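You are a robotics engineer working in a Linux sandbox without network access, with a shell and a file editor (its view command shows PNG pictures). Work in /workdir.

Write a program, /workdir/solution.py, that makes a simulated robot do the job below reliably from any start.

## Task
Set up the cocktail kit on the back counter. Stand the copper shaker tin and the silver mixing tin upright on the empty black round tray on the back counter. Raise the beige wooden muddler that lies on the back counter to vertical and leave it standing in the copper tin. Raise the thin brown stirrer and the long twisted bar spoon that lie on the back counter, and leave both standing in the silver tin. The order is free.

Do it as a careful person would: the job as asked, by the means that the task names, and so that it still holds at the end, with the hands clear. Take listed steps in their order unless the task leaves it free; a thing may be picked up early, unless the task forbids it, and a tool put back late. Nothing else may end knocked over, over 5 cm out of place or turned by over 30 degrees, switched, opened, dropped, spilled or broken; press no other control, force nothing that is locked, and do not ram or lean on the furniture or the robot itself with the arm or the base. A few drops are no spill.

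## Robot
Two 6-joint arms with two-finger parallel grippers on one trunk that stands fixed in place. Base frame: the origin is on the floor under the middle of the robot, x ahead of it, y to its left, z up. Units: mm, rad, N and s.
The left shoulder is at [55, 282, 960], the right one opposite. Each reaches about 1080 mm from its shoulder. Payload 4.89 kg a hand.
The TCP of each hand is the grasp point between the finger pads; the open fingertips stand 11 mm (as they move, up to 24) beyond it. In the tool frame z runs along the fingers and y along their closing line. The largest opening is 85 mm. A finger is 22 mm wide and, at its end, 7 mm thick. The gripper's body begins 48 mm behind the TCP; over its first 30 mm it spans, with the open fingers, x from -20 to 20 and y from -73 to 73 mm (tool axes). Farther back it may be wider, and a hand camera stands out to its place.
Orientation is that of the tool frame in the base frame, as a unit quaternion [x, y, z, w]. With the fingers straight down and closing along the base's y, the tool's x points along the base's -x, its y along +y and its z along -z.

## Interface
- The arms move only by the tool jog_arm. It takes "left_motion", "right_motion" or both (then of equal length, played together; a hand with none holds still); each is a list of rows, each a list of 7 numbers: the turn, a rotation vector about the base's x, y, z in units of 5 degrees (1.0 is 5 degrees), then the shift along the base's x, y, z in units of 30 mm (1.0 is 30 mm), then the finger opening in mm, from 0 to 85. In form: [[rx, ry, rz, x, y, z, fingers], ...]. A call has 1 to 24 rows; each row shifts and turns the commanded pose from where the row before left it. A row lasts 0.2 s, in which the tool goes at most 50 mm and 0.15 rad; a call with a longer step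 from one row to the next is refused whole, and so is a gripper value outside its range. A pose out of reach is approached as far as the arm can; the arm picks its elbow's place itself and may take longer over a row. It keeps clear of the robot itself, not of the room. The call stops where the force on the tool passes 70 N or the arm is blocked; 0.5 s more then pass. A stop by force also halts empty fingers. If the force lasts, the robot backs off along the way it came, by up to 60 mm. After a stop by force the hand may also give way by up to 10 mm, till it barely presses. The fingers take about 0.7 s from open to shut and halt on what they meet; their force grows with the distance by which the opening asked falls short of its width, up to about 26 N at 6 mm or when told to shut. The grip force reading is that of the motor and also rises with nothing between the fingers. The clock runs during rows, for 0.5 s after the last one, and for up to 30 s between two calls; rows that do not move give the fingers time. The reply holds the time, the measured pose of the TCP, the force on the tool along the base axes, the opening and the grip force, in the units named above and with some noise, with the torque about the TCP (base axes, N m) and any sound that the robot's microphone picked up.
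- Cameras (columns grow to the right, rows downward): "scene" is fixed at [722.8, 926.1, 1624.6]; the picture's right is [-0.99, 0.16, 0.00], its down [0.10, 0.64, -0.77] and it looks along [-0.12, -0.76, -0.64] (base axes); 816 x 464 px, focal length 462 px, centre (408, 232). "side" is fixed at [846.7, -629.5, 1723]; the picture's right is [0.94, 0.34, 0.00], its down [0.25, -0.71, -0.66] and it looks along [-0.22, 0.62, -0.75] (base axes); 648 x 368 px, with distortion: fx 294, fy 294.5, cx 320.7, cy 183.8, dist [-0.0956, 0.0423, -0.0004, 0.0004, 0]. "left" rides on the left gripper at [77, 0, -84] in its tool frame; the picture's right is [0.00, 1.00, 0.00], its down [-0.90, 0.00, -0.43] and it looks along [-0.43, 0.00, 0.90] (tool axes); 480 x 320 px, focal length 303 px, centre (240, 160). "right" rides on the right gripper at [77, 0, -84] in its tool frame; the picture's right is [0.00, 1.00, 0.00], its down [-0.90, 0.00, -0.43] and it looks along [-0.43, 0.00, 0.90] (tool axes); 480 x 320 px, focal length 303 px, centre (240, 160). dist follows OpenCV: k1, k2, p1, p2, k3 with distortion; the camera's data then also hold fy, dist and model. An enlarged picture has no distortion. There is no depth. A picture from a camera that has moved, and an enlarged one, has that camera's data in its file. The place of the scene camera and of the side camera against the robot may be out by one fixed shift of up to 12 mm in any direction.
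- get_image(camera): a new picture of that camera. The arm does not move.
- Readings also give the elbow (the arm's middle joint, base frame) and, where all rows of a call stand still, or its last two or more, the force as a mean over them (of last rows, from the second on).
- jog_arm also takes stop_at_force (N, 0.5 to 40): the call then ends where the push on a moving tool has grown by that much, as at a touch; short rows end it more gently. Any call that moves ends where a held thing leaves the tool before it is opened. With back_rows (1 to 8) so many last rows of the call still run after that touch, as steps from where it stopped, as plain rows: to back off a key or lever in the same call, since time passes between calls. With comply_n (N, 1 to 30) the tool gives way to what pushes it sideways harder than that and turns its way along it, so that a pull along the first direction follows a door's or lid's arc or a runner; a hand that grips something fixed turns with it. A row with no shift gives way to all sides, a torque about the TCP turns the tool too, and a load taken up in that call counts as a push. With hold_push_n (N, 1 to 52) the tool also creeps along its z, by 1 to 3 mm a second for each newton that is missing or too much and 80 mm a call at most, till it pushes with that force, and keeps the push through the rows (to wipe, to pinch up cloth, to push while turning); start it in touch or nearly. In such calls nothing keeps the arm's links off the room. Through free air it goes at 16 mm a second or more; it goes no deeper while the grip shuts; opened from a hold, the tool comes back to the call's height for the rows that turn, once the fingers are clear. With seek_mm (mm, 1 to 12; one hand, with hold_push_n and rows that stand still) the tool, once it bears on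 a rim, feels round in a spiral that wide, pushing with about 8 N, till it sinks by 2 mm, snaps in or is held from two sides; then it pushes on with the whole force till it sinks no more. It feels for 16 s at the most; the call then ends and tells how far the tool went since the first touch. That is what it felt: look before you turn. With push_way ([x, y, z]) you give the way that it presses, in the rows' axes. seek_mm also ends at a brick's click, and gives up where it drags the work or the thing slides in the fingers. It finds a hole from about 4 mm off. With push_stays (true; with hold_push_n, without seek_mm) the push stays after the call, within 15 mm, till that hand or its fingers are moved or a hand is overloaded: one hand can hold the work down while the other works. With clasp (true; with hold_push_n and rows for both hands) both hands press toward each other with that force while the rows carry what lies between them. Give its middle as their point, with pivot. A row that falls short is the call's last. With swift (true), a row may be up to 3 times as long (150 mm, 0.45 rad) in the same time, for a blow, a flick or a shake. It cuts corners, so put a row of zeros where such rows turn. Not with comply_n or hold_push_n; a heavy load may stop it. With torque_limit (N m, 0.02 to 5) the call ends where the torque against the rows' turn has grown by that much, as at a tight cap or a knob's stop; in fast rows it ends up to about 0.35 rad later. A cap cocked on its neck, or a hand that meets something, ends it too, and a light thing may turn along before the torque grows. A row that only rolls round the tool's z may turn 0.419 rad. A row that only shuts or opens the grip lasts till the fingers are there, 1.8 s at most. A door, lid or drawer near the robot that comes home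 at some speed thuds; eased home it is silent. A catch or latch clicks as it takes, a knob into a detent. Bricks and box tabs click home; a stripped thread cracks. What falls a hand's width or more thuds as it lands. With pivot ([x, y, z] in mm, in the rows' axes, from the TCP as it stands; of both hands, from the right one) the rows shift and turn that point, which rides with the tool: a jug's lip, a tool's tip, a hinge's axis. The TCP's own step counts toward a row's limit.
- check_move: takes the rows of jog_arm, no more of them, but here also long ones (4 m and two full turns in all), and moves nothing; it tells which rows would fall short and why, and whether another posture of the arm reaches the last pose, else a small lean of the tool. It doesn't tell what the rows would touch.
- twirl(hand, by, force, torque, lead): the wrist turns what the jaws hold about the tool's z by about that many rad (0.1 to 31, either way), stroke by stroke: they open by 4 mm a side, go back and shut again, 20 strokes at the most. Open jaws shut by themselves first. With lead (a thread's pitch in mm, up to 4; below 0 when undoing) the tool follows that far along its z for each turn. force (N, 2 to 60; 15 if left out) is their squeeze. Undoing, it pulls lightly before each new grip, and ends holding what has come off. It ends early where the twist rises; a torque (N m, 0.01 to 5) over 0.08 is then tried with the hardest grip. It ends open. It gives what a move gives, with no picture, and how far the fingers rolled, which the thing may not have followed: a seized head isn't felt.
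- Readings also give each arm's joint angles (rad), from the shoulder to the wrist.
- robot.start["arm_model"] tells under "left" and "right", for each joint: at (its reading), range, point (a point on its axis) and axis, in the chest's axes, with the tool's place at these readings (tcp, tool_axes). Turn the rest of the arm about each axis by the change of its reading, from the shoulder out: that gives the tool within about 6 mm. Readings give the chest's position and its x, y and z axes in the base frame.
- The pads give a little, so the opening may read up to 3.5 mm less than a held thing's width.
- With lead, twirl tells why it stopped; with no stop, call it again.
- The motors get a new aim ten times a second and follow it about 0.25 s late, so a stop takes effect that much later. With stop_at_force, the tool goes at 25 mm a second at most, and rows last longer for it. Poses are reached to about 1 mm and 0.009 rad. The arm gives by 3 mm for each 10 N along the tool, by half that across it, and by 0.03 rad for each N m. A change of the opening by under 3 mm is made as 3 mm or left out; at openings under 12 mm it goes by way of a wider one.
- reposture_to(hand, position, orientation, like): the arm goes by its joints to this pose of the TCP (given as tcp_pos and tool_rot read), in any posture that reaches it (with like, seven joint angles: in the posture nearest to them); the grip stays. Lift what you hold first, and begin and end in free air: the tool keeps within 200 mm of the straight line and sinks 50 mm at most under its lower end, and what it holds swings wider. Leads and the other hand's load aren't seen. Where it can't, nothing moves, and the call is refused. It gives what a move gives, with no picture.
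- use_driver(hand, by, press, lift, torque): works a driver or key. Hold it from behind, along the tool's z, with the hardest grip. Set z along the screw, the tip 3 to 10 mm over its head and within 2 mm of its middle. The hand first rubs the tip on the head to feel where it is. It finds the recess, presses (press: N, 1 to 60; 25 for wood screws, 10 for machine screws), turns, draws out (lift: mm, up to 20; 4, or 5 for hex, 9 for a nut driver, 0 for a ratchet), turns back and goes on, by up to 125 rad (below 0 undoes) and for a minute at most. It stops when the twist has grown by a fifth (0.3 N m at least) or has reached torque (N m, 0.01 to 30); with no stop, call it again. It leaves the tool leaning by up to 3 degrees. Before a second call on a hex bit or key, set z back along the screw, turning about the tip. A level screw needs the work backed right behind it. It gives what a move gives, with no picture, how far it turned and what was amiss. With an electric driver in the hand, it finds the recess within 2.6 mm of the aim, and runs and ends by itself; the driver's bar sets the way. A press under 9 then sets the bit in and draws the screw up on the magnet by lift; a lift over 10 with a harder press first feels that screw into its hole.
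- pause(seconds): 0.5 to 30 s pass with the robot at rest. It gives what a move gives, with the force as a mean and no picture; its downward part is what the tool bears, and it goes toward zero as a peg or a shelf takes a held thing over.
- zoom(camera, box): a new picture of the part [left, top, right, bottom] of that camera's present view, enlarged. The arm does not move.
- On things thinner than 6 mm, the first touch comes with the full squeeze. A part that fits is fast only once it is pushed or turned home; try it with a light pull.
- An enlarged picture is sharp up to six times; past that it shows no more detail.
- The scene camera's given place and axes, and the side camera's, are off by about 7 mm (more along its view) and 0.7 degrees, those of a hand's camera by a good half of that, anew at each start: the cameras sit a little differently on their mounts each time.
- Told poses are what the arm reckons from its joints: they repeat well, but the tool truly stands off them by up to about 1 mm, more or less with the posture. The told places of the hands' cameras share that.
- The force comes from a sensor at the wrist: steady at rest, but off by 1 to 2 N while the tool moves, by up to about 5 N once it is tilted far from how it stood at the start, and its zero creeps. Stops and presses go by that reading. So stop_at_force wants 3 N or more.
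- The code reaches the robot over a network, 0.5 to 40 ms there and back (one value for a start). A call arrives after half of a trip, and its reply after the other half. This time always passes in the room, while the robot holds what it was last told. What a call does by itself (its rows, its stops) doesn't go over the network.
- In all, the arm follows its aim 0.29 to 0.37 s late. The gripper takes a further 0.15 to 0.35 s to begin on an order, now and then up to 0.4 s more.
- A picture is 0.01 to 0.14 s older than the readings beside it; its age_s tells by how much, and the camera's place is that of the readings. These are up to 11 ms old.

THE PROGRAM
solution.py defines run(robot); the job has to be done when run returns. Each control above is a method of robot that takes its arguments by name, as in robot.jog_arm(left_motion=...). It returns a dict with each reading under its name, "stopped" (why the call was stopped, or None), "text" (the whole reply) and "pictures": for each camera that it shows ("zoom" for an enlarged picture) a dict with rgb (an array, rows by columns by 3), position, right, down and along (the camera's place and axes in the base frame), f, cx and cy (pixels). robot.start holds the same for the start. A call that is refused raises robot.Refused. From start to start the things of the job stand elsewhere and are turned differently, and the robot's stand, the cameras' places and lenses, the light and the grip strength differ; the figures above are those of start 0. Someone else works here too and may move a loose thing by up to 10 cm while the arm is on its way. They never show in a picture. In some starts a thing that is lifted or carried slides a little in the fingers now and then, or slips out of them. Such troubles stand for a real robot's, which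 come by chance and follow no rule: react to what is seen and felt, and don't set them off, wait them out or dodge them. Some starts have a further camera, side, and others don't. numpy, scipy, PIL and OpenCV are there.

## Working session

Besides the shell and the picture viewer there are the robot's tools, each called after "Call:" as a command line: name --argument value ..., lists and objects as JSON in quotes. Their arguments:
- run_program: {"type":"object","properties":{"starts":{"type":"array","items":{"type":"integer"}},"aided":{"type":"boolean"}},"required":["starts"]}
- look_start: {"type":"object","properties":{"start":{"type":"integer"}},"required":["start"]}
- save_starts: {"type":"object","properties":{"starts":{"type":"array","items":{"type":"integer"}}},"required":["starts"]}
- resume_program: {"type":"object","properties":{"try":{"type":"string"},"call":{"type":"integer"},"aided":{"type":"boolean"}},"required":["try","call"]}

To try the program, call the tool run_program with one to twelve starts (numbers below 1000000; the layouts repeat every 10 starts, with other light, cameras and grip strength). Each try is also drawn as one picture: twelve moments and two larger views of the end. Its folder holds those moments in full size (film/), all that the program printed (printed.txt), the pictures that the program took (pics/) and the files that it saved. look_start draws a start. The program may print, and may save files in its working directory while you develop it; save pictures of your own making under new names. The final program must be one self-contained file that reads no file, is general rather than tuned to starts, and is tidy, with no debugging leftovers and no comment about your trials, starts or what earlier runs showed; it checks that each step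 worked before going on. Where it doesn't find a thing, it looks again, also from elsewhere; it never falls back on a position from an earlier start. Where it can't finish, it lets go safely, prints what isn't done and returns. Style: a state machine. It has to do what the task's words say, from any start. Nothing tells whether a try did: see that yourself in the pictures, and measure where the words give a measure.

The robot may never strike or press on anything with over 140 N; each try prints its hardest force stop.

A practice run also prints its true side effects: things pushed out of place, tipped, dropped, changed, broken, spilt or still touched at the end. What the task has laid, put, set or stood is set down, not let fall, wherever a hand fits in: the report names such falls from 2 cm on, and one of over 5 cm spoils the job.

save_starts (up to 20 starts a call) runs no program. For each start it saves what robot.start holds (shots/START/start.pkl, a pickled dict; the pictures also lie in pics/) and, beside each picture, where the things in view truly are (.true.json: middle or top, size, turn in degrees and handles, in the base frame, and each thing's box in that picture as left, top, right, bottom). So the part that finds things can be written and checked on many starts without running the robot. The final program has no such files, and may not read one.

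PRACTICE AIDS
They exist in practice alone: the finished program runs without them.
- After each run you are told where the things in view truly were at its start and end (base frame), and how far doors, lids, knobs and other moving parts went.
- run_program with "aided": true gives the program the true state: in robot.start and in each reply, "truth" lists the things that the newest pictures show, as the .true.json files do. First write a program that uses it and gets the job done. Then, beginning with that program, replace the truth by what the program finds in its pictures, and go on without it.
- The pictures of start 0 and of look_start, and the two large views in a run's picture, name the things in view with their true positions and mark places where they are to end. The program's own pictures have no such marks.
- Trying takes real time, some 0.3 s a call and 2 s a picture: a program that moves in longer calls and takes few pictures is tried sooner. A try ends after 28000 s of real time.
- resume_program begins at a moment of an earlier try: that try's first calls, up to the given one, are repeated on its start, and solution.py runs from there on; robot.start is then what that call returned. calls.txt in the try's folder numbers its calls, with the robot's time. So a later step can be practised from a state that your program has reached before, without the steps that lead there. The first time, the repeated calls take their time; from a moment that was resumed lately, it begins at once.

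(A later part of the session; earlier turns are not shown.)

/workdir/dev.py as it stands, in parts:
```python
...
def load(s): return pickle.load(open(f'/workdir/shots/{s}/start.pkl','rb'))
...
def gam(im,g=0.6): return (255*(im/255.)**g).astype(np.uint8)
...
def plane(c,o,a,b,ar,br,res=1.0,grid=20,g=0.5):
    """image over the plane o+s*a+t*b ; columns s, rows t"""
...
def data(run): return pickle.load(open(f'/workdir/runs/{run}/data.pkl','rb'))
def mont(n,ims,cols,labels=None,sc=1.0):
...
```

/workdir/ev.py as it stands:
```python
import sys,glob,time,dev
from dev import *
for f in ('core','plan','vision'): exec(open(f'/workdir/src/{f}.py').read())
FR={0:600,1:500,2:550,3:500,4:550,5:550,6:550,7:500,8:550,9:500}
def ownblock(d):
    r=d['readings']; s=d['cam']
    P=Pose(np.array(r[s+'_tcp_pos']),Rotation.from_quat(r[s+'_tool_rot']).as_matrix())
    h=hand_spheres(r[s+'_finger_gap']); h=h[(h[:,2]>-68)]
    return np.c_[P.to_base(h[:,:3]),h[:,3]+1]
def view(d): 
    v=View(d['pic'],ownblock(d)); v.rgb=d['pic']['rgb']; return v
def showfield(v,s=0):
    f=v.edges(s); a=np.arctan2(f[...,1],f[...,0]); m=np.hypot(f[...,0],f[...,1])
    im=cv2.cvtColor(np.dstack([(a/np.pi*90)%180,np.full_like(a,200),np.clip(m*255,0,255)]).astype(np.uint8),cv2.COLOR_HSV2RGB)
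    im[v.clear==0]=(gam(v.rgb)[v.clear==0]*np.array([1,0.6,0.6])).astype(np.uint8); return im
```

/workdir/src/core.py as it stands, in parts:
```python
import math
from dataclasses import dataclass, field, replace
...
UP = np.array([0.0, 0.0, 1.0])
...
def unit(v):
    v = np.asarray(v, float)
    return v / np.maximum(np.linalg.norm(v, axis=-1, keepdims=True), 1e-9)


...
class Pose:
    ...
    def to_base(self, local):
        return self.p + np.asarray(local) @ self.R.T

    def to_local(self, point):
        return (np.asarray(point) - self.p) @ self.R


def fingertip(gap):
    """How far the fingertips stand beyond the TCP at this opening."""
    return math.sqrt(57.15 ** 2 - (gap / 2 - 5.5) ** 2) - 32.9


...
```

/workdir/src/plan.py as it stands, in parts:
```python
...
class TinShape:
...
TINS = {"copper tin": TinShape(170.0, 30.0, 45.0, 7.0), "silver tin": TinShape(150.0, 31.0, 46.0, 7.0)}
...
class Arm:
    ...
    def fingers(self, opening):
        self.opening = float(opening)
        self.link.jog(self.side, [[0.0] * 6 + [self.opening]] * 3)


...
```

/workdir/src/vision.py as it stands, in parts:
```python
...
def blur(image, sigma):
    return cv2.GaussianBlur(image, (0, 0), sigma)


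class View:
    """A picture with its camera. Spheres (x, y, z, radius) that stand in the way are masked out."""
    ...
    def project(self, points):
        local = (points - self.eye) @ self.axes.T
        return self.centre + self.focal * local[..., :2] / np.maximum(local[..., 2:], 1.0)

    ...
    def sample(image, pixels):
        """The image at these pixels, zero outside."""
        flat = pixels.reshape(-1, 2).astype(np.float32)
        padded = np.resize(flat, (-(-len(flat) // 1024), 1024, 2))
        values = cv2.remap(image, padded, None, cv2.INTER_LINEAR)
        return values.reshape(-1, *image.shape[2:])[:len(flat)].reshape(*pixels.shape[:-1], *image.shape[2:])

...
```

View /workdir/v/a.png

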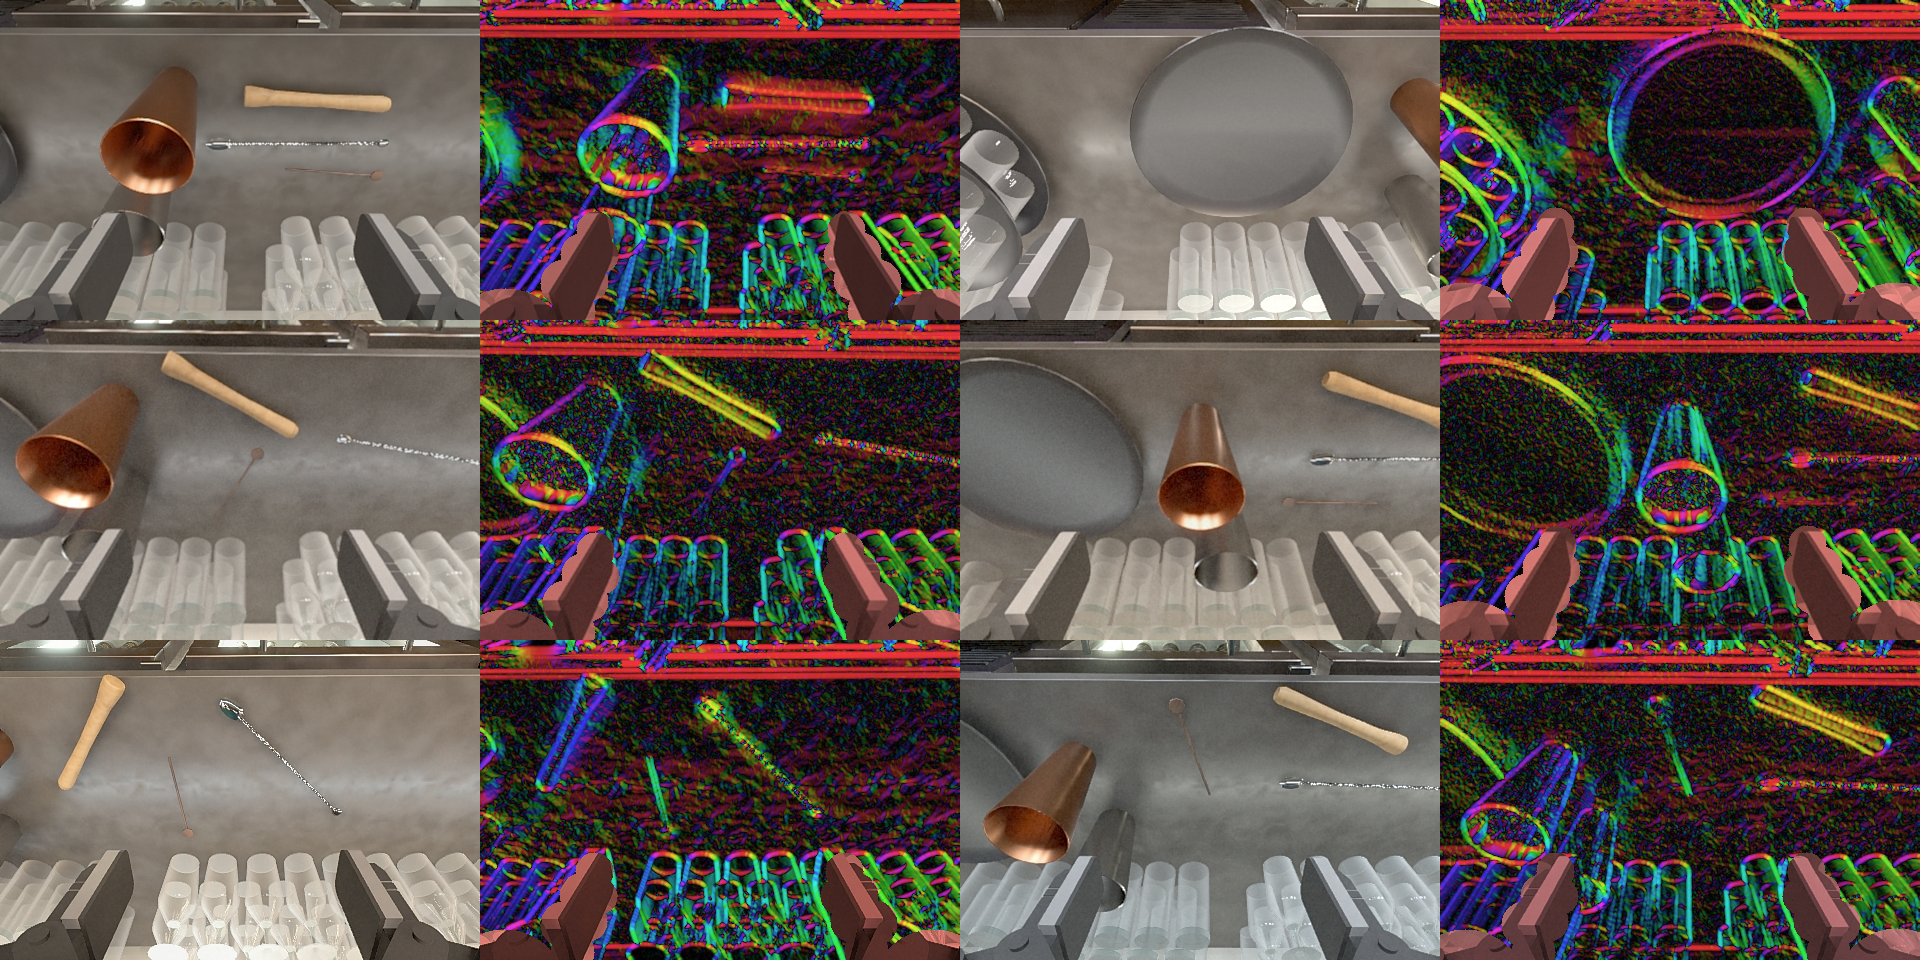

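```bash
cd /workdir && cat >> src/vision.py <<'E'


def climb(score, start, steps, rounds=5):
    """Raises score (which takes rows of parameters) from start by a search on ever finer grids."""
    best, steps = np.array(start, float), np.array(steps, float)
    if len(best) <= 3:
        moves = np.array(list(itertools.product((-2, -1, 0, 1, 2), repeat=len(best))), float)
    else:
        moves = np.array(list(itertools.product((-1, 0, 1), repeat=len(best))), float)
    for level_ in range(rounds):
        for _ in range(6):
            scores = score(best + moves * steps)
            move = moves[scores.argmax()]
            best += move * steps
            if np.abs(move).max() < moves.max():
                break
        steps /= 2
    return best, float(scores.max())


def grid(*ranges):
    return np.stack(np.meshgrid(*[np.arange(*r) for r in ranges], indexing="ij"), -1).reshape(-1, len(ranges))


def peaks(candidates, scores, apart, count):
    """The best candidates that lie apart from each other."""
    scores, found = scores.copy(), []
    for _ in range(count):
        found.append(candidates[scores.argmax()])
        scores[(np.abs(candidates - found[-1]) < apart).all(1)] = -np.inf
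    return found


def tin_support(views, shape, feet, axes, spread, pieces=24):
    """How well the outline of a tin at each of these places follows the edges in the views."""
    total = seen = 0
    for view in views:
        to_eye = view.eye - feet
        rise = (to_eye * axes).sum(1, keepdims=True)
        out = to_eye - rise * axes
        girth = shape.foot + (shape.mouth - shape.foot) * rise / shape.height
        graze = np.arccos(np.clip(girth / (np.linalg.norm(out, axis=1, keepdims=True) + 1e-6), -1, 1))
        out = unit(out)
        side = np.cross(axes, out)

        def wall(angle, part):
            radius = shape.foot + (shape.mouth - shape.foot) * part
            return (feet[:, None] + (shape.height * part)[..., None] * axes[:, None]
                    + (radius * np.cos(angle))[..., None] * out[:, None]
                    + (radius * np.sin(angle))[..., None] * side[:, None])

        sweep, run = np.linspace(-1, 1, pieces + 1)[None], np.linspace(0, 1, pieces // 3 + 1)[None]
        curves = [(wall(sweep * np.where(rise > shape.height, math.pi, graze), np.ones((1, 1))), 1.0),
                  (wall(sweep[:, ::4] * np.where(rise < 0, math.pi, graze), np.zeros((1, 1))), graze / 2),
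                  (wall(graze, run), graze > 0), (wall(-graze, run), graze > 0)]
        for curve, weight in curves:
            support, clear = view.support(curve, spread)
            total, seen = total + (support * weight).sum(1), seen + (clear * weight).sum(1)
    return total / (seen + 0.5 * pieces)
E
sed -i 's/^import math$/import itertools\nimport math/' src/core.py
cat > t3.py <<'E'
from ev import *
for s in range(1,11):
    D=data(f'006_start{s}'); V=[view(d) for d in D[:4]]; F=FR[s%10]; K=D[0]['known']
    for n in TINS:
        t=time.time(); sh=TINS[n]
        def sc(P,spread,pieces=24): 
            return tin_support(V,sh,np.c_[P,np.full(len(P),900.)],np.tile(UP,(len(P),1)),spread,pieces)
        G=grid((F,F+300,6),(-450,600,6)); S=sc(G,1.5)
        R=[climb(lambda P:sc(P,0,48),p,(3,3),3) for p in peaks(G,S,25,4)]
        c=np.array(K[n]['centre'][:2])
        print(s,n,[( (p-c).round(1).tolist(),round(q,2)) for p,q in R],'%.1fs'%(time.time()-t))
E
python3 t3.py
```

```text
1 copper tin [([3.5, -2.5], 0.64), ([4.2, -246.2], 0.16), ([-70.0, -424.0], 0.14), ([113.0, -79.0], 0.15)] 0.3s
1 silver tin [([-132.0, 51.5], 0.43), ([3.0, -2.5], 0.41), ([-204.0, 89.0], 0.16), ([-204.8, 332.8], 0.17)] 0.3s
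2 copper tin [([2.2, -4.0], 0.46), ([0.0, -502.0], 0.19), ([211.5, 77.0], 0.16), ([177.0, 56.0], 0.15)] 0.3s
2 silver tin [([-171.8, -72.8], 0.33), ([-11.2, -3.0], 0.25), ([-260.2, -545.2], 0.17), ([-261.0, -468.8], 0.15)] 0.3s
3 copper tin [([3.2, -1.0], 0.49), ([-25.2, -475.8], 0.21), ([142.8, 100.2], 0.17), ([170.5, 90.5], 0.14)] 0.3s
3 silver tin [([5.0, 0.2], 0.42), ([-152.5, -96.5], 0.3), ([-261.2, 436.0], 0.15), ([-270.2, 482.5], 0.17)] 0.3s
4 copper tin [([2.0, 3.5], 0.61), ([-1.0, -478.8], 0.2), ([122.0, -12.2], 0.17), ([-88.8, -438.2], 0.19)] 0.3s
4 silver tin [([2.2, 3.8], 0.41), ([-141.8, 22.5], 0.26), ([-221.2, -431.2], 0.22), ([-219.8, 37.5], 0.16)] 0.3s
5 copper tin [([4.5, -4.0], 0.52), ([3.0, -501.2], 0.21), ([-45.0, 209.8], 0.2), ([225.0, -505.0], 0.17)] 0.3s
5 silver tin [([-131.5, -62.2], 0.45), ([7.2, -2.2], 0.42), ([-182.5, 138.8], 0.21), ([-92.5, -542.2], 0.19)] 0.3s
6 copper tin [([3.0, 5.8], 0.36), ([12.8, -436.0], 0.24), ([131.2, -12.2], 0.23), ([-46.5, 73.2], 0.17)] 0.3s
6 silver tin [([-144.5, 23.2], 0.24), ([10.8, 5.2], 0.26), ([-213.5, -377.2], 0.21), ([-212.8, 51.8], 0.18)] 0.3s
7 copper tin [([-2.8, -1.0], 0.61), ([-23.8, -430.8], 0.2), ([123.2, 38.8], 0.17), ([-110.0, -379.0], 0.16)] 0.3s
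7 silver tin [([-1.8, -1.5], 0.37), ([-156.2, -36.8], 0.29), ([-256.0, -424.5], 0.18), ([-253.0, -459.0], 0.12)] 0.3s
8 copper tin [([1.2, -0.5], 0.64), ([-12.2, -511.2], 0.23), ([149.8, -84.5], 0.22), ([-83.5, -466.2], 0.19)] 0.3s
8 silver tin [([4.5, -2.0], 0.38), ([-156.8, 58.8], 0.32), ([-241.5, -413.0], 0.21), ([-256.5, 250.0], 0.2)] 0.3s
9 copper tin [([8.8, -2.8], 0.53), ([-33.2, -417.5], 0.22), ([-115.8, -371.0], 0.21), ([-14.5, -14.0], 0.17)] 0.3s
9 silver tin [([8.0, -4.0], 0.4), ([-122.5, -43.8], 0.35), ([-245.5, -413.5], 0.22), ([-240.2, -436.0], 0.17)] 0.3s
10 copper tin [([0.2, 0.0], 0.68), ([119.5, -48.8], 0.23), ([-78.5, -462.8], 0.18), ([-45.5, -543.0], 0.2)] 0.3s
10 silver tin [([0.8, -0.8], 0.47), ([-142.5, 42.0], 0.38), ([-231.0, -422.2], 0.19), ([-141.8, -486.0], 0.19)] 0.3s
```

```bash
cd /workdir && cat > t3.py <<'E'
from ev import *
ims=[]
def lines(gap):
    t=fingertip(gap); h=gap/2; L=[]
    for s in (-1,1):
        L+=[([11,s*h,t],[11,s*h,t-36]),([11,s*(h+7),t],[11,s*(h+7),t-36]),([11,s*h,t],[11,s*(h+7),t]),([11,s*h,t],[-11,s*h,t]),([-11,s*h,t],[-11,s*h,t-36])]
    return np.array(L,float)
for s,i in ((1,0),(8,0),(9,1),(5,18),(7,1),(5,19)):
    d=data(f'006_start{s}')[i]; v=view(d); r=d['readings']; sd=d['cam']
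    P=Pose(np.array(r[sd+'_tcp_pos']),Rotation.from_quat(r[sd+'_tool_rot']).as_matrix())
    print(P.to_local(v.eye).round(1),(v.axes@P.R).round(4).tolist(),v.focal,r[sd+'_finger_gap'])
    im=cv2.resize(gam(v.rgb)[190:,30:450],None,fx=2.3,fy=2.3,interpolation=cv2.INTER_CUBIC)
    for a in lines(r[sd+'_finger_gap']):
        p=(v.project(P.to_base(a))+0.5-[30,190])*2.3-0.5
        cv2.line(im,*[tuple((q*16).astype(int).tolist()) for q in p],(255,0,0),1,16,4)
    ims.append(im)
mont('a',ims,2)
E
python3 t3.py
```

```text
[ 76.5   0.1 -83.5] [[-0.0015, 1.0, -0.0006], [-0.9027, -0.0016, -0.4302], [-0.4302, -0.0001, 0.9027]] 303.2 85.3
[ 77.3   0.3 -83.9] [[-0.0014, 1.0, 0.0004], [-0.9022, -0.001, -0.4315], [-0.4315, -0.0011, 0.9022]] 303.2 85.2
[ 74.9   0.4 -84.5] [[-0.0023, 1.0, -0.0003], [-0.9032, -0.0022, -0.4294], [-0.4294, -0.0007, 0.9032]] 303.2 85.3
[ 76.5  -0.4 -83.8] [[-0.0013, 0.9999, 0.0003], [-0.9032, -0.0011, -0.4293], [-0.4293, -0.0009, 0.9031]] 303.2 26.0
[ 75.3  -1.  -84.9] [[0.001, 1.0, -0.0003], [-0.9023, 0.001, -0.4312], [-0.4312, 0.0007, 0.9023]] 303.2 85.1
[ 76.8  -0.4 -83.4] [[-0.0021, 1.0, 0.0006], [-0.9024, -0.0016, -0.431], [-0.4311, -0.0015, 0.9024]] 303.2 4.0
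```

View /workdir/v/a.png

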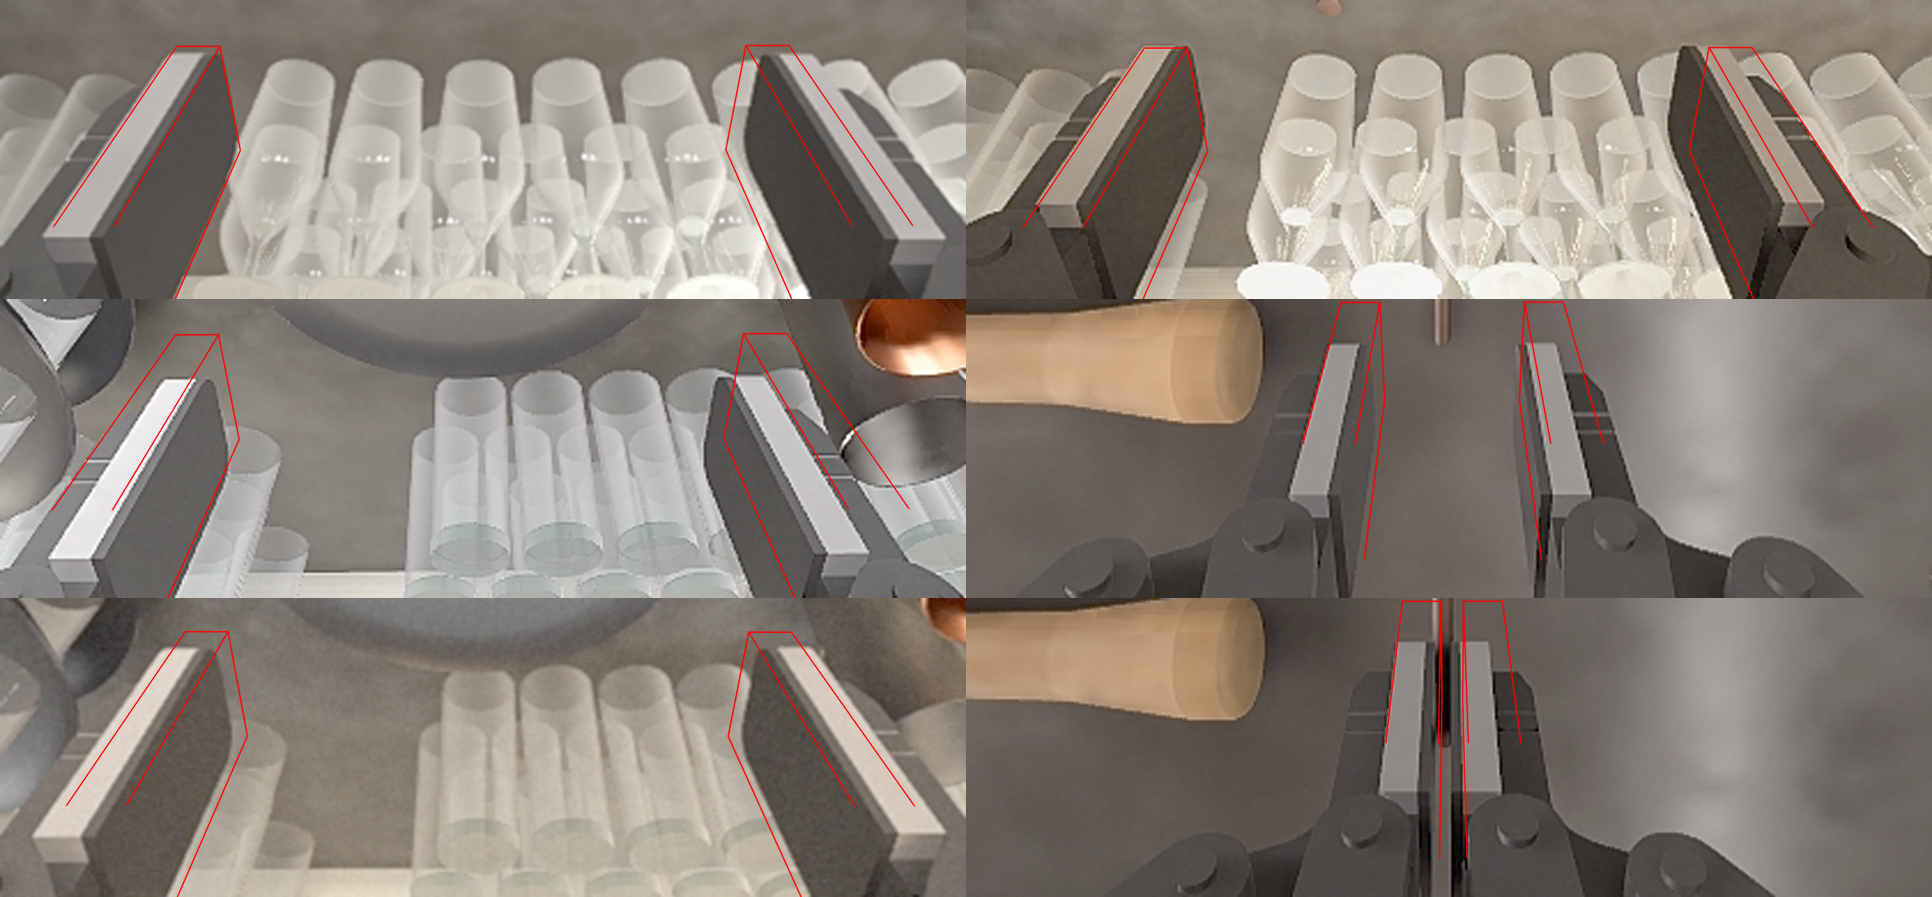

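```bash
cd /workdir && cat > t3.py <<'E'
from ev import *
def facepts(gap,a=1.3,b=7.0,ln=37.5,dz=0,e=0.5):
    tip=fingertip(gap)+dz; h=gap/2; I=[];O=[]
    for s in (-1,1):
        for z in np.linspace(tip-ln+3,tip-3,6):
            I+=[[11,s*(h+a+e),z],[11,s*(h+b-e),z]]; O+=[[11,s*(h+a-e),z],[11,s*(h+b+e),z]]
        for y in np.linspace(h+a+1.2,h+b-1.2,3):
            I+=[[11,s*y,tip-1.6*e],[11,s*y,tip-ln+1.6*e]]; O+=[[11,s*y,tip+1.6*e],[11,s*y,tip-ln-1.6*e]]
    return np.array(I),np.array(O)
def calib(v,P,gap,free=False):
    L=blur(v.light,0.8)
    def sc(S,*g,**k):
        I,O=facepts(gap,*g,**k)
        a,b=[v.sample(L,v.project(P.to_base(X[None]-S[:,None]))) for X in (I,O)]
        return np.tanh((a-b)/0.4).mean(1)
    G=grid(*[(-11,11.1,1.0)]*3); S=sc(G,e=0.9)
    s,q=climb(sc,G[S.argmax()],(0.5,)*3,3)
    if free:
        def sc2(X): return np.array([sc(x[None,:3],*x[3:])[0] for x in X])
        r=optimize.minimize(lambda x:-sc2(x[None])[0],np.r_[s,1.3,7,37.5],method='Nelder-Mead',options=dict(initial_simplex=np.r_[s,1.3,7,37.5]+np.r_[np.zeros((1,6)),0.5*np.eye(6)]))
        return r.x,-r.fun
    return s,q
if __name__=='__main__':
  A=[]
  for s in range(20):
    S=load(s)
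    for sd in ('left','right'):
        v=View(S['pictures'][sd]); P=Pose(np.array(S[sd+'_tcp_pos']),Rotation.from_quat(S[sd+'_tool_rot']).as_matrix())
        x,q=calib(v,P,S[sd+'_finger_gap'],True); told=P.to_local(v.eye)
        A.append(np.r_[x,told,told+x[:3]]); print(s,sd,x.round(1),round(q,2),told.round(1))
  print(np.mean(A,0).round(2),np.std(A,0).round(2))
E
python3 t3.py; cp t3.py cal.py
```

```text
0 left [-3.3 -1.  -3.   2.   7.3 34.6] 0.94 [ 77.1   0.4 -83.8]
0 right [ 1.3  1.2  0.1  1.9  7.4 35.8] 0.89 [ 78.1  -0.4 -85. ]
1 left [-2.2 -0.5  3.3  1.7  6.9 36.9] 0.77 [ 76.4  -0.6 -83.8]
1 right [ 2.5  3.5 -0.1  1.8  7.3 35.4] 0.92 [ 75.9   1.7 -85.4]
2 left [-2.9  4.2 -4.5  1.7  7.  34.8] 0.92 [ 77.1  -0.5 -83.9]
2 right [ 1.8  1.2  4.7  1.7  6.9 34.4] 0.94 [ 75.3  -0.3 -85.1]
3 left [ 2.2 -0.2  6.2  1.9  7.1 36.6] 0.96 [ 77.    0.2 -83.7]
3 right [-2.5  5.4  3.1  1.7  6.8 37.2] 0.78 [ 78.4  -1.6 -85.2]
4 left [ 0.1 -2.1  0.5  2.1  7.5 34.6] 0.89 [ 77.3   0.2 -83.6]
4 right [-1.1 -2.   6.   1.5  6.7 34.6] 0.89 [ 77.4  -1.3 -85. ]
5 left [ 4.1  1.3  6.   1.7  6.7 36.9] 0.96 [ 77.2  -0.2 -84. ]
5 right [ 4.6  6.  -4.9  2.2  7.4 35.2] 0.92 [ 76.7  -1.6 -85. ]
6 left [ 2.4  2.4 -4.1  2.   7.4 35.2] 0.93 [ 76.8  -0.5 -83.9]
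6 right [ 2.6 -1.  10.6  1.3  7.1 35.6] 0.82 [ 75.4  -0.1 -85.1]
7 left [-2.   0.9  0.6  1.6  6.8 34.5] 0.93 [ 77.3  -0.3 -83.8]
7 right [-1.8  0.1  7.   1.7  7.  35.2] 0.93 [ 75.1  -0.8 -84.9]
8 left [ 2.2  2.1 -3.7  1.6  6.8 36.8] 0.86 [ 77.2   0.5 -83.6]
8 right [-3.   3.7  8.1  1.6  6.9 37.2] 0.83 [ 77.7  -1.8 -85.1]
9 left [ 6.6 -0.4 -5.8  1.6  6.8 34.7] 0.92 [ 77.   -0.5 -83.7]
9 right [ 5.9  2.3  3.8  0.9  5.9 40. ] 0.84 [ 75.2   0.2 -85.1]
10 left [ 0.1 -0.5  1.   1.5  6.8 37.5] 0.75 [ 76.3  -0.1 -83.8]
10 right [-3.3  1.3  4.3  1.6  6.9 34.6] 0.95 [ 77.1   1.8 -85.2]
11 left [-6.9 -3.5  7.5  1.9  7.2 35.2] 0.89 [ 76.6   0.4 -84.1]
11 right [-1.3  0.7 -3.1  1.8  7.1 35.2] 0.93 [ 78.2   0.4 -84.9]
12 left [-4.2  0.4  7.8  1.3  6.6 34.8] 0.89 [ 77.3   0.5 -83.9]
12 right [-7.3  0.3  5.7  1.9  7.4 35.1] 0.91 [ 77.5  -1.1 -85.4]
13 left [ 4.  -1.3  2.1  1.6  6.9 37.1] 0.77 [ 76.7   0.7 -83.6]
13 right [-1.1 -1.1 -2.4  2.3  7.5 35. ] 0.9 [ 78.8   0.8 -85.2]
14 left [ 3.3 -1.  -3.9  1.7  6.8 36.9] 0.78 [ 76.9   0.5 -83.9]
14 right [-5.9 -0.6  8.2  2.4  7.6 34.6] 0.94 [ 78.4  -0.7 -85.1]
15 left [-1.4 -2.2  6.7  1.2  6.9 38.1] 0.84 [ 77.2   0.9 -83.4]
15 right [-1.4 -0.7  2.6  2.2  7.5 34.9] 0.92 [ 78.7  -1.7 -85.2]
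16 left [-2.5 -1.9  1.2  1.8  7.2 34.8] 0.87 [ 77.1  -0.5 -83.5]
16 right [ 3.5  2.  -0.7  1.8  6.9 34.9] 0.94 [ 75.4  -1.1 -85.3]
17 left [ 1.7  0.2 -3.3  1.6  6.9 37. ] 0.76 [ 76.5   0.5 -83.8]
17 right [-3.4  2.6  4.6  2.1  7.5 35.3] 0.92 [ 78.1   1.2 -85. ]
18 left [ 3.5 -3.4  5.6  1.7  7.  37.2] 0.91 [ 77.2  -0.8 -83.4]
18 right [ 2.2 -0.5  2.4  1.9  7.5 35.4] 0.91 [ 75.   -0.5 -85.1]
19 left [-1.   1.2 -1.4  1.9  7.  34.8] 0.9 [ 76.5  -0.7 -83.7]
19 right [ 5.2  2.2 -0.1  2.   7.2 35.2] 0.92 [ 75.1   1.8 -85.1]
[ 3.000e-02  5.400e-01  1.970e+00  1.760e+00  7.050e+00  3.574e+01
  7.690e+01 -1.200e-01 -8.443e+01  7.694e+01  4.100e-01 -8.246e+01] [3.44 2.15 4.34 0.29 0.33 1.23 1.   0.91 0.7  3.1  2.22 4.25]
```

```bash
cd /workdir && cat > t3.py <<'E'
from cal import *
ims=[]
for s in range(12):
    S=load(s)
    for sd in ('left','right'):
        v=View(S['pictures'][sd]); P=Pose(np.array(S[sd+'_tcp_pos']),Rotation.from_quat(S[sd+'_tool_rot']).as_matrix())
        x,q=calib(v,P,S[sd+'_finger_gap'],True); gap=S[sd+'_finger_gap']
        c=dict(S['pictures'][sd]); c['position']=v.eye+P.R@x[:3]
        ims.append(np.hstack([plane(c,P.to_base([11,sg*gap/2,fingertip(gap)]),P.R[:,1]*sg,-P.R[:,2],(-4,12),(-8,45),0.15,0,0.7) for sg in (-1,1)]))
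mont('a',ims,8)
E
python3 t3.py
```

```text
(no output)
```

View /workdir/v/a.png

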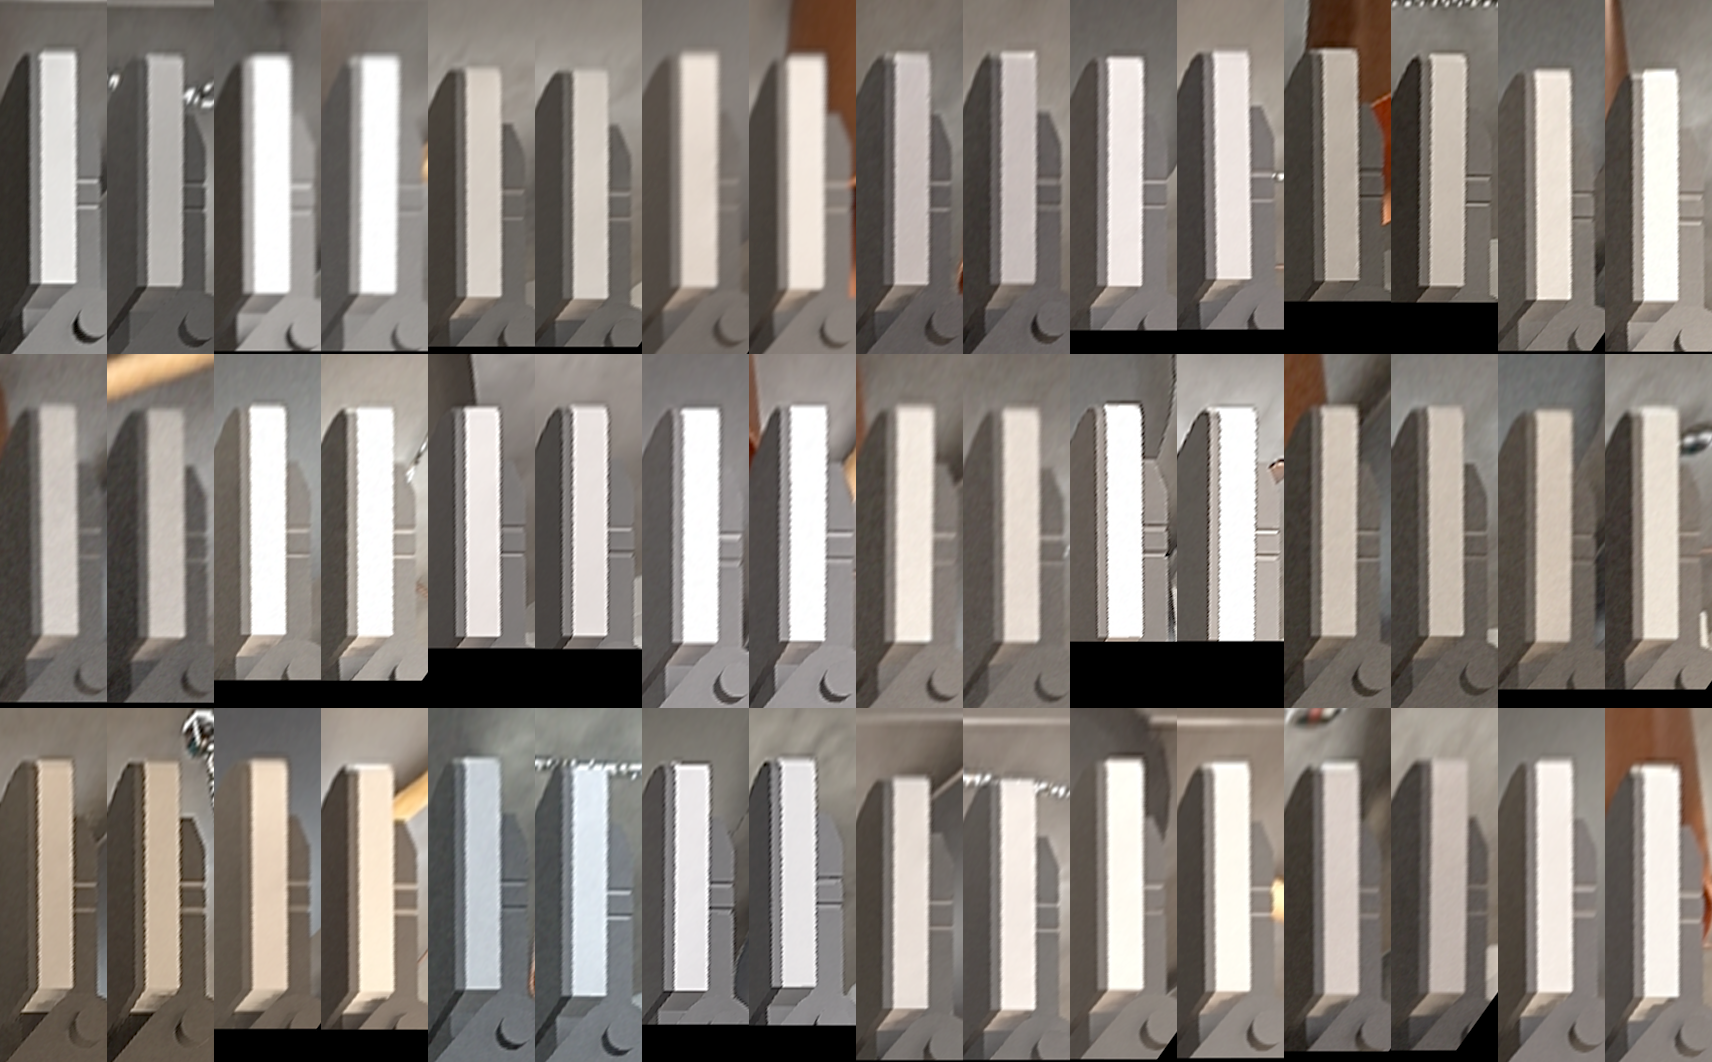

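```bash
cd /workdir && sed -i 's/def facepts(gap,a=1.3,b=7.0,ln=37.5/def facepts(gap,a=1.8,b=7.1,ln=35.0/' cal.py && cat > t3.py <<'E'
from cal import *
def pose(d): r=d['readings'];s=d['cam']; return Pose(np.array(r[s+'_tcp_pos']),Rotation.from_quat(r[s+'_tool_rot']).as_matrix())
A=[]
for s in range(20):
    S=load(s)
    for sd in ('left','right'):
        v=View(S['pictures'][sd]); P=Pose(np.array(S[sd+'_tcp_pos']),Rotation.from_quat(S[sd+'_tool_rot']).as_matrix())
        x,q=calib(v,P,S[sd+'_finger_gap']); A.append(np.r_[x,q])
print(np.mean(A,0).round(2),np.std(A,0).round(2),np.min(A,0))
E={n:[] for n in TINS}
for s in range(1,11):
    D=data(f'006_start{s}'); S=load(s); K=D[0]['known']
    v=View(S['pictures']['right']); P=Pose(np.array(S['right_tcp_pos']),Rotation.from_quat(S['right_tool_rot']).as_matrix())
    x,q=calib(v,P,85.2)
    print(s,x.round(1),[calib(view(d),pose(d),d['readings']['right_finger_gap'])[0].round(1) for d in D if d['cam']=='right' and d['tag'] in('hover','near')][:2])
    for n in TINS:
        ds=[d for d in D if d['cam']=='right' and d['tag'] in('hover','near') and d['cur']==n][:2]+[D[3]]
        c=np.array(K[n]['centre'][:2]); out=[]
        for use in (0,1):
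            V=[view(d) for d in ds]
            for v,d in zip(V,ds): v.eye+=use*pose(d).R@x
            sh=TINS[n]
            def sc(P,spread,sh=sh): return tin_support(V,sh,np.c_[P[:,:2],np.full(len(P),900.)],np.tile(UP,(len(P),1)),spread,48)
            p,q=climb(lambda P:sc(P,2),c,(3,3),2); p,q=climb(lambda P:sc(P,0),p,(1,1),3); out+=[*(p-c),q]
        p,q=climb(lambda X:np.array([sc(y[None],0,TinShape(*y[2:],3))[0] for y in X]),np.r_[p,sh.height,sh.foot,sh.mouth],(1,1,1,1,.5),2)
        out+=[*(p[:2]-c),*p[2:],q]; E[n].append(out); print('   ',n,np.round(out,2))
for n in E: print(n,np.mean(E[n],0).round(1),np.std(E[n],0).round(1))
E
python3 t3.py
```

```text
[0.08 0.53 2.18 0.92] [3.58 2.16 4.25 0.02] [-7.5        -3.5        -6.5         0.86951911]
1 [2.2 3.5 0.5] [array([ 2.9,  4. , -0.5]), array([ 3.8,  4.1, -0.9])]
    copper tin [  4.75  -3.     0.65   1.25  -0.25   0.6    1.75  -0.25 168.    30.5
  43.75   0.71]
    silver tin [  3.5   -2.5    0.51  -0.75   0.25   0.48   0.25  -0.25 149.    34.
  43.75   0.61]
2 [2.1 1.1 4. ] [array([ 2.1,  1.6, 11.2]), array([2.9, 1.8, 3.1])]
    copper tin [  5.25  -1.75   0.69   1.25  -1.25   0.62   2.25  -1.25 168.    30.
  44.5    0.7 ]
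    silver tin [  5.25  -1.25   0.54   0.25  -0.5    0.49   4.25  -1.   146.5   35.
  45.75   0.59]
3 [-2.2  5.4  5.1] [array([-2. ,  5.2,  8. ]), array([-1.8,  4.8,  5.6])]
    copper tin [  0.    -5.25   0.66  -0.5    1.     0.54   1.     1.   167.    31.
  44.25   0.67]
    silver tin [ -0.75  -4.     0.55  -2.25   2.     0.43   2.25   1.   145.5   35.5
  45.5    0.59]
4 [-0.6 -2.   5.2] [array([-1. , -2.4,  5. ]), array([-0.1, -2.1,  5.2])]
    copper tin [  0.25   1.25   0.66  -0.5    0.     0.63   1.5    0.   168.    31.
  44.25   0.7 ]
    silver tin [ -0.25   2.     0.53  -1.     0.     0.52  -0.5   -0.5  149.    34.5
  44.25   0.62]
5 [ 4.1  6.  -4.4] [array([ 3.5,  5.9, -3.8]), array([ 3.9,  6. , -4.4])]
    copper tin [  5.5   -3.25   0.44  -1.5   -0.75   0.61  -3.    -1.25 171.5   29.5
  43.     0.69]
    silver tin [  3.75  -5.25   0.37  -1.25   0.     0.48  -2.25   0.   149.5   33.5
  44.5    0.56]
6 [ 2.4 -1.4 10.9] [array([ 2.4, -1. , 10.9]), array([ 3.1, -1.1,  9.8])]
    copper tin [  5.75   3.75   0.5   -0.25   0.75   0.53  -0.75   0.75 169.    30.
  43.25   0.7 ]
    silver tin [  4.5    1.75   0.33  -2.     1.5    0.41   1.5    0.5  146.5   35.
  45.     0.61]
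7 [-1.6  0.1  6.8] [array([-2.1,  1. ,  7.1]), array([-1.8,  0.8,  6.1])]
    copper tin [ -0.75  -2.25   0.48  -1.25  -1.     0.42  -2.25  -1.   171.    30.
  42.5    0.5 ]
    silver tin [ -0.25  -1.25   0.47  -2.     0.     0.42   2.    -2.   145.    36.5
  45.5    0.59]
8 [-2.9  3.8  8.4] [array([-2.5,  3.4,  9.6]), array([-2.1,  3.1,  9.2])]
    copper tin [  0.75  -4.     0.6    0.5    0.5    0.61   3.     0.5  167.    31.5
  44.75   0.71]
    silver tin [  1.25  -5.25   0.54  -1.     0.75   0.53   0.     0.75 149.    34.
  44.25   0.64]
9 [7.5 2.4 1.8] [array([7.8, 3.2, 1.2]), array([8.2, 3.4, 0.9])]
    copper tin [ 10.25  -2.     0.65  -0.25  -1.25   0.61  -1.75  -1.25 170.5   29.
  43.     0.71]
    silver tin [  7.    -4.     0.6   -1.5    0.25   0.53   1.    -1.75 146.5   35.
  45.25   0.67]
10 [-3.1  1.4  3.9] [array([-2.2,  1.4,  3.6]), array([-1.4,  1.4,  3. ])]
    copper tin [  0.    -2.     0.48   2.25   0.     0.46   3.25   0.5  168.    30.5
  44.5    0.49]
    silver tin [ -0.5   -1.5    0.61   0.25   0.5    0.59   2.25   0.   148.5   34.5
  45.     0.66]
copper tin [ 3.200e+00 -1.800e+00  6.000e-01  1.000e-01 -2.000e-01  6.000e-01
  5.000e-01 -2.000e-01  1.688e+02  3.030e+01  4.380e+01  7.000e-01] [3.4 2.5 0.1 1.1 0.8 0.1 2.1 0.9 1.6 0.7 0.7 0.1]
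silver tin [  2.4  -2.1   0.5  -1.1   0.5   0.5   1.1  -0.3 147.5  34.8  44.9   0.6] [2.7 2.5 0.1 0.8 0.7 0.1 1.7 1.  1.6 0.8 0.6 0. ]
```

```bash
cd /workdir
sed -i 's/TINS = .*/TINS = {"copper tin": TinShape(169.0, 30.5, 44.0), "silver tin": TinShape(149.0, 34.5, 44.5)}/; /    floor: float /d' src/plan.py
cat >> src/vision.py <<'E'


def camera_error(view, hand, gap):
    """How far a hand's camera sits from its told place (tool axes), by the light side faces of the fingers."""
    tip, inner, outer, length = fingertip(gap), gap / 2 + 1.8, gap / 2 + 7.1, 35.0
    along, across = np.linspace(tip - length + 3, tip - 3, 6), np.linspace(inner + 1.2, outer - 1.2, 3)
    border = [[11, y, z, 0, way, 0] for y, way in ((inner, 1), (outer, -1)) for z in along]
    border += [[11, y, z, 0, 0, way] for z, way in ((tip - length, 1.6), (tip, -1.6)) for y in across]
    points, inward = np.hsplit(np.vstack([border, np.array(border) * [1, -1, 1, 1, -1, 1]]), 2)
    light = np.dstack([blur(view.light, 0.8), np.ones_like(view.light)])

    def contrast(shifts, inset=0.5):
        on, off = (view.sample(light, view.project(hand.to_base(points + way * inset * inward - shifts[:, None])))
                   for way in (1, -1))
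        return np.where(off[..., 1] > 0.99, np.tanh((on - off)[..., 0] / 0.4), 0.7).mean(1)

    shifts = grid((-12, 12.5, 1), (-10, 10.5, 1), (-12, 16.5, 1))
    error, score = climb(contrast, shifts[contrast(shifts, 0.9).argmax()], (0.5, 0.5, 0.5), 3)
    return error if score > 0.6 else np.zeros(3)
E
cat >> ev.py <<'E'
def hpose(r,s): return Pose(np.array(r[s+'_tcp_pos']),Rotation.from_quat(r[s+'_tool_rot']).as_matrix())
_C={}
def cal(s):
    if s not in _C:
        S=load(s); _C[s]={sd:camera_error(View(S['pictures'][sd]),hpose(S,sd),S[sd+'_finger_gap']) for sd in ('left','right')}
    return _C[s]
def cview(d,s):
    p=dict(d['pic']); p['position']=p['position']+hpose(d['readings'],d['cam']).R@cal(s)[d['cam']]
    v=View(p,ownblock(d)); v.rgb=p['rgb']; v.pic=p; return v
def startviews(s):
    S=load(s); return [cview(dict(pic=S['pictures'][sd],readings=S,cam=sd),s) for sd in ('left','right')]
E
cat > t3.py <<'E'
from ev import *
ims=[]
for s in range(20):
    V=startviews(s); F=FR[s%10]
    xs=np.arange(400,760,1.0); ys=np.arange(-500,700,15.)
    C=np.stack(np.broadcast_arrays(xs[:,None],ys[None],900.),-1)
    r=[v.support(C,0) for v in V]
    sc=sum(a.sum(1) for a,b in r)/(sum(b.sum(1) for a,b in r)+5)
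    pk=[(int(xs[i]-F),round(float(sc[i]),2)) for i in range(1,len(xs)-1) if sc[i]>=sc[i-1] and sc[i]>sc[i+1] and sc[i]>0.2]
    print(s,F,cal(s)['left'].round(),cal(s)['right'].round(),pk[-7:])
    if s<8: ims+=[gam(v.rgb) for v in V]
mont('a',ims,4,sc=0.8)
E
python3 t3.py
```

```text
0 600 [-4. -1. -3.] [1. 1. 1.] [(-92, 0.36), (-75, 0.4), (-55, 0.52), (-46, 0.54), (-43, 0.49), (-26, 0.68), (-6, 0.6)]
1 500 [-2. -0.  5.] [2. 4. 0.] [(-41, 0.63), (-39, 0.63), (-37, 0.63), (-27, 0.28), (-17, 0.73), (-9, 0.46), (-2, 0.57)]
2 550 [-3.  4. -5.] [2. 1. 4.] [(-80, 0.29), (-59, 0.33), (-49, 0.44), (-42, 0.59), (-28, 0.24), (-18, 0.78), (-4, 0.65)]
3 500 [ 2. -0.  6.] [-2.  5.  5.] [(-71, 0.33), (-52, 0.41), (-46, 0.42), (-38, 0.59), (-26, 0.23), (-16, 0.78), (-4, 0.73)]
4 550 [-0. -2.  1.] [-1. -2.  5.] [(-98, 0.22), (-85, 0.29), (-65, 0.51), (-45, 0.59), (-18, 0.71), (-3, 0.53)]
5 550 [4. 1. 5.] [ 4.  6. -4.] [(-89, 0.34), (-65, 0.49), (-45, 0.49), (-32, 0.51), (-23, 0.49), (-13, 0.61), (-7, 0.63)]
6 550 [ 2.  2. -4.] [ 2. -1. 11.] [(-99, 0.23), (-90, 0.33), (-70, 0.53), (-51, 0.54), (-23, 0.71), (-6, 0.68)]
7 500 [-2.  1. -0.] [-2.  0.  7.] [(-81, 0.29), (-72, 0.28), (-56, 0.42), (-43, 0.6), (-39, 0.59), (-18, 0.72), (-5, 0.64)]
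8 550 [ 2.  2. -4.] [-3.  4.  8.] [(-94, 0.26), (-84, 0.33), (-71, 0.38), (-66, 0.41), (-46, 0.61), (-19, 0.73), (-6, 0.64)]
9 500 [ 7. -0. -6.] [8. 2. 2.] [(-80, 0.23), (-73, 0.33), (-46, 0.46), (-39, 0.57), (-18, 0.74), (-6, 0.73)]
10 600 [ 0. -1.  3.] [-3.  1.  4.] [(-121, 0.25), (-101, 0.26), (-83, 0.42), (-52, 0.52), (-24, 0.63), (-16, 0.44), (-6, 0.56)]
11 500 [-7. -4.  8.] [-1.  1. -3.] [(-65, 0.4), (-56, 0.36), (-40, 0.55), (-37, 0.56), (-29, 0.46), (-17, 0.66), (-8, 0.63)]
12 550 [-4.  0.  7.] [-8.  0.  6.] [(-76, 0.26), (-70, 0.24), (-59, 0.36), (-50, 0.48), (-41, 0.56), (-18, 0.72), (-5, 0.61)]
13 500 [ 4. -1.  2.] [-2. -1. -2.] [(-74, 0.33), (-51, 0.44), (-39, 0.46), (-35, 0.45), (-16, 0.71), (-4, 0.59)]
14 550 [ 4. -1. -2.] [-6. -1.  9.] [(-98, 0.33), (-85, 0.36), (-63, 0.45), (-44, 0.47), (-31, 0.57), (-16, 0.58), (-4, 0.68)]
15 550 [-1. -2.  6.] [-2. -1.  3.] [(-90, 0.29), (-69, 0.43), (-51, 0.52), (-46, 0.54), (-22, 0.7), (-3, 0.58)]
16 550 [-2. -2.  1.] [ 4.  2. -1.] [(-92, 0.3), (-69, 0.4), (-50, 0.51), (-32, 0.29), (-22, 0.69), (-8, 0.48)]
17 500 [ 2.  0. -2.] [-4.  2.  5.] [(-97, 0.26), (-94, 0.25), (-69, 0.32), (-39, 0.58), (-18, 0.65), (-6, 0.65)]
18 550 [ 4. -3.  6.] [ 2. -0.  3.] [(-85, 0.31), (-67, 0.48), (-50, 0.57), (-46, 0.55), (-34, 0.34), (-22, 0.78), (-4, 0.67)]
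19 500 [-1.  1. -2.] [5. 2. 0.] [(-74, 0.25), (-68, 0.32), (-59, 0.26), (-47, 0.53), (-39, 0.55), (-19, 0.72), (-7, 0.69)]
```

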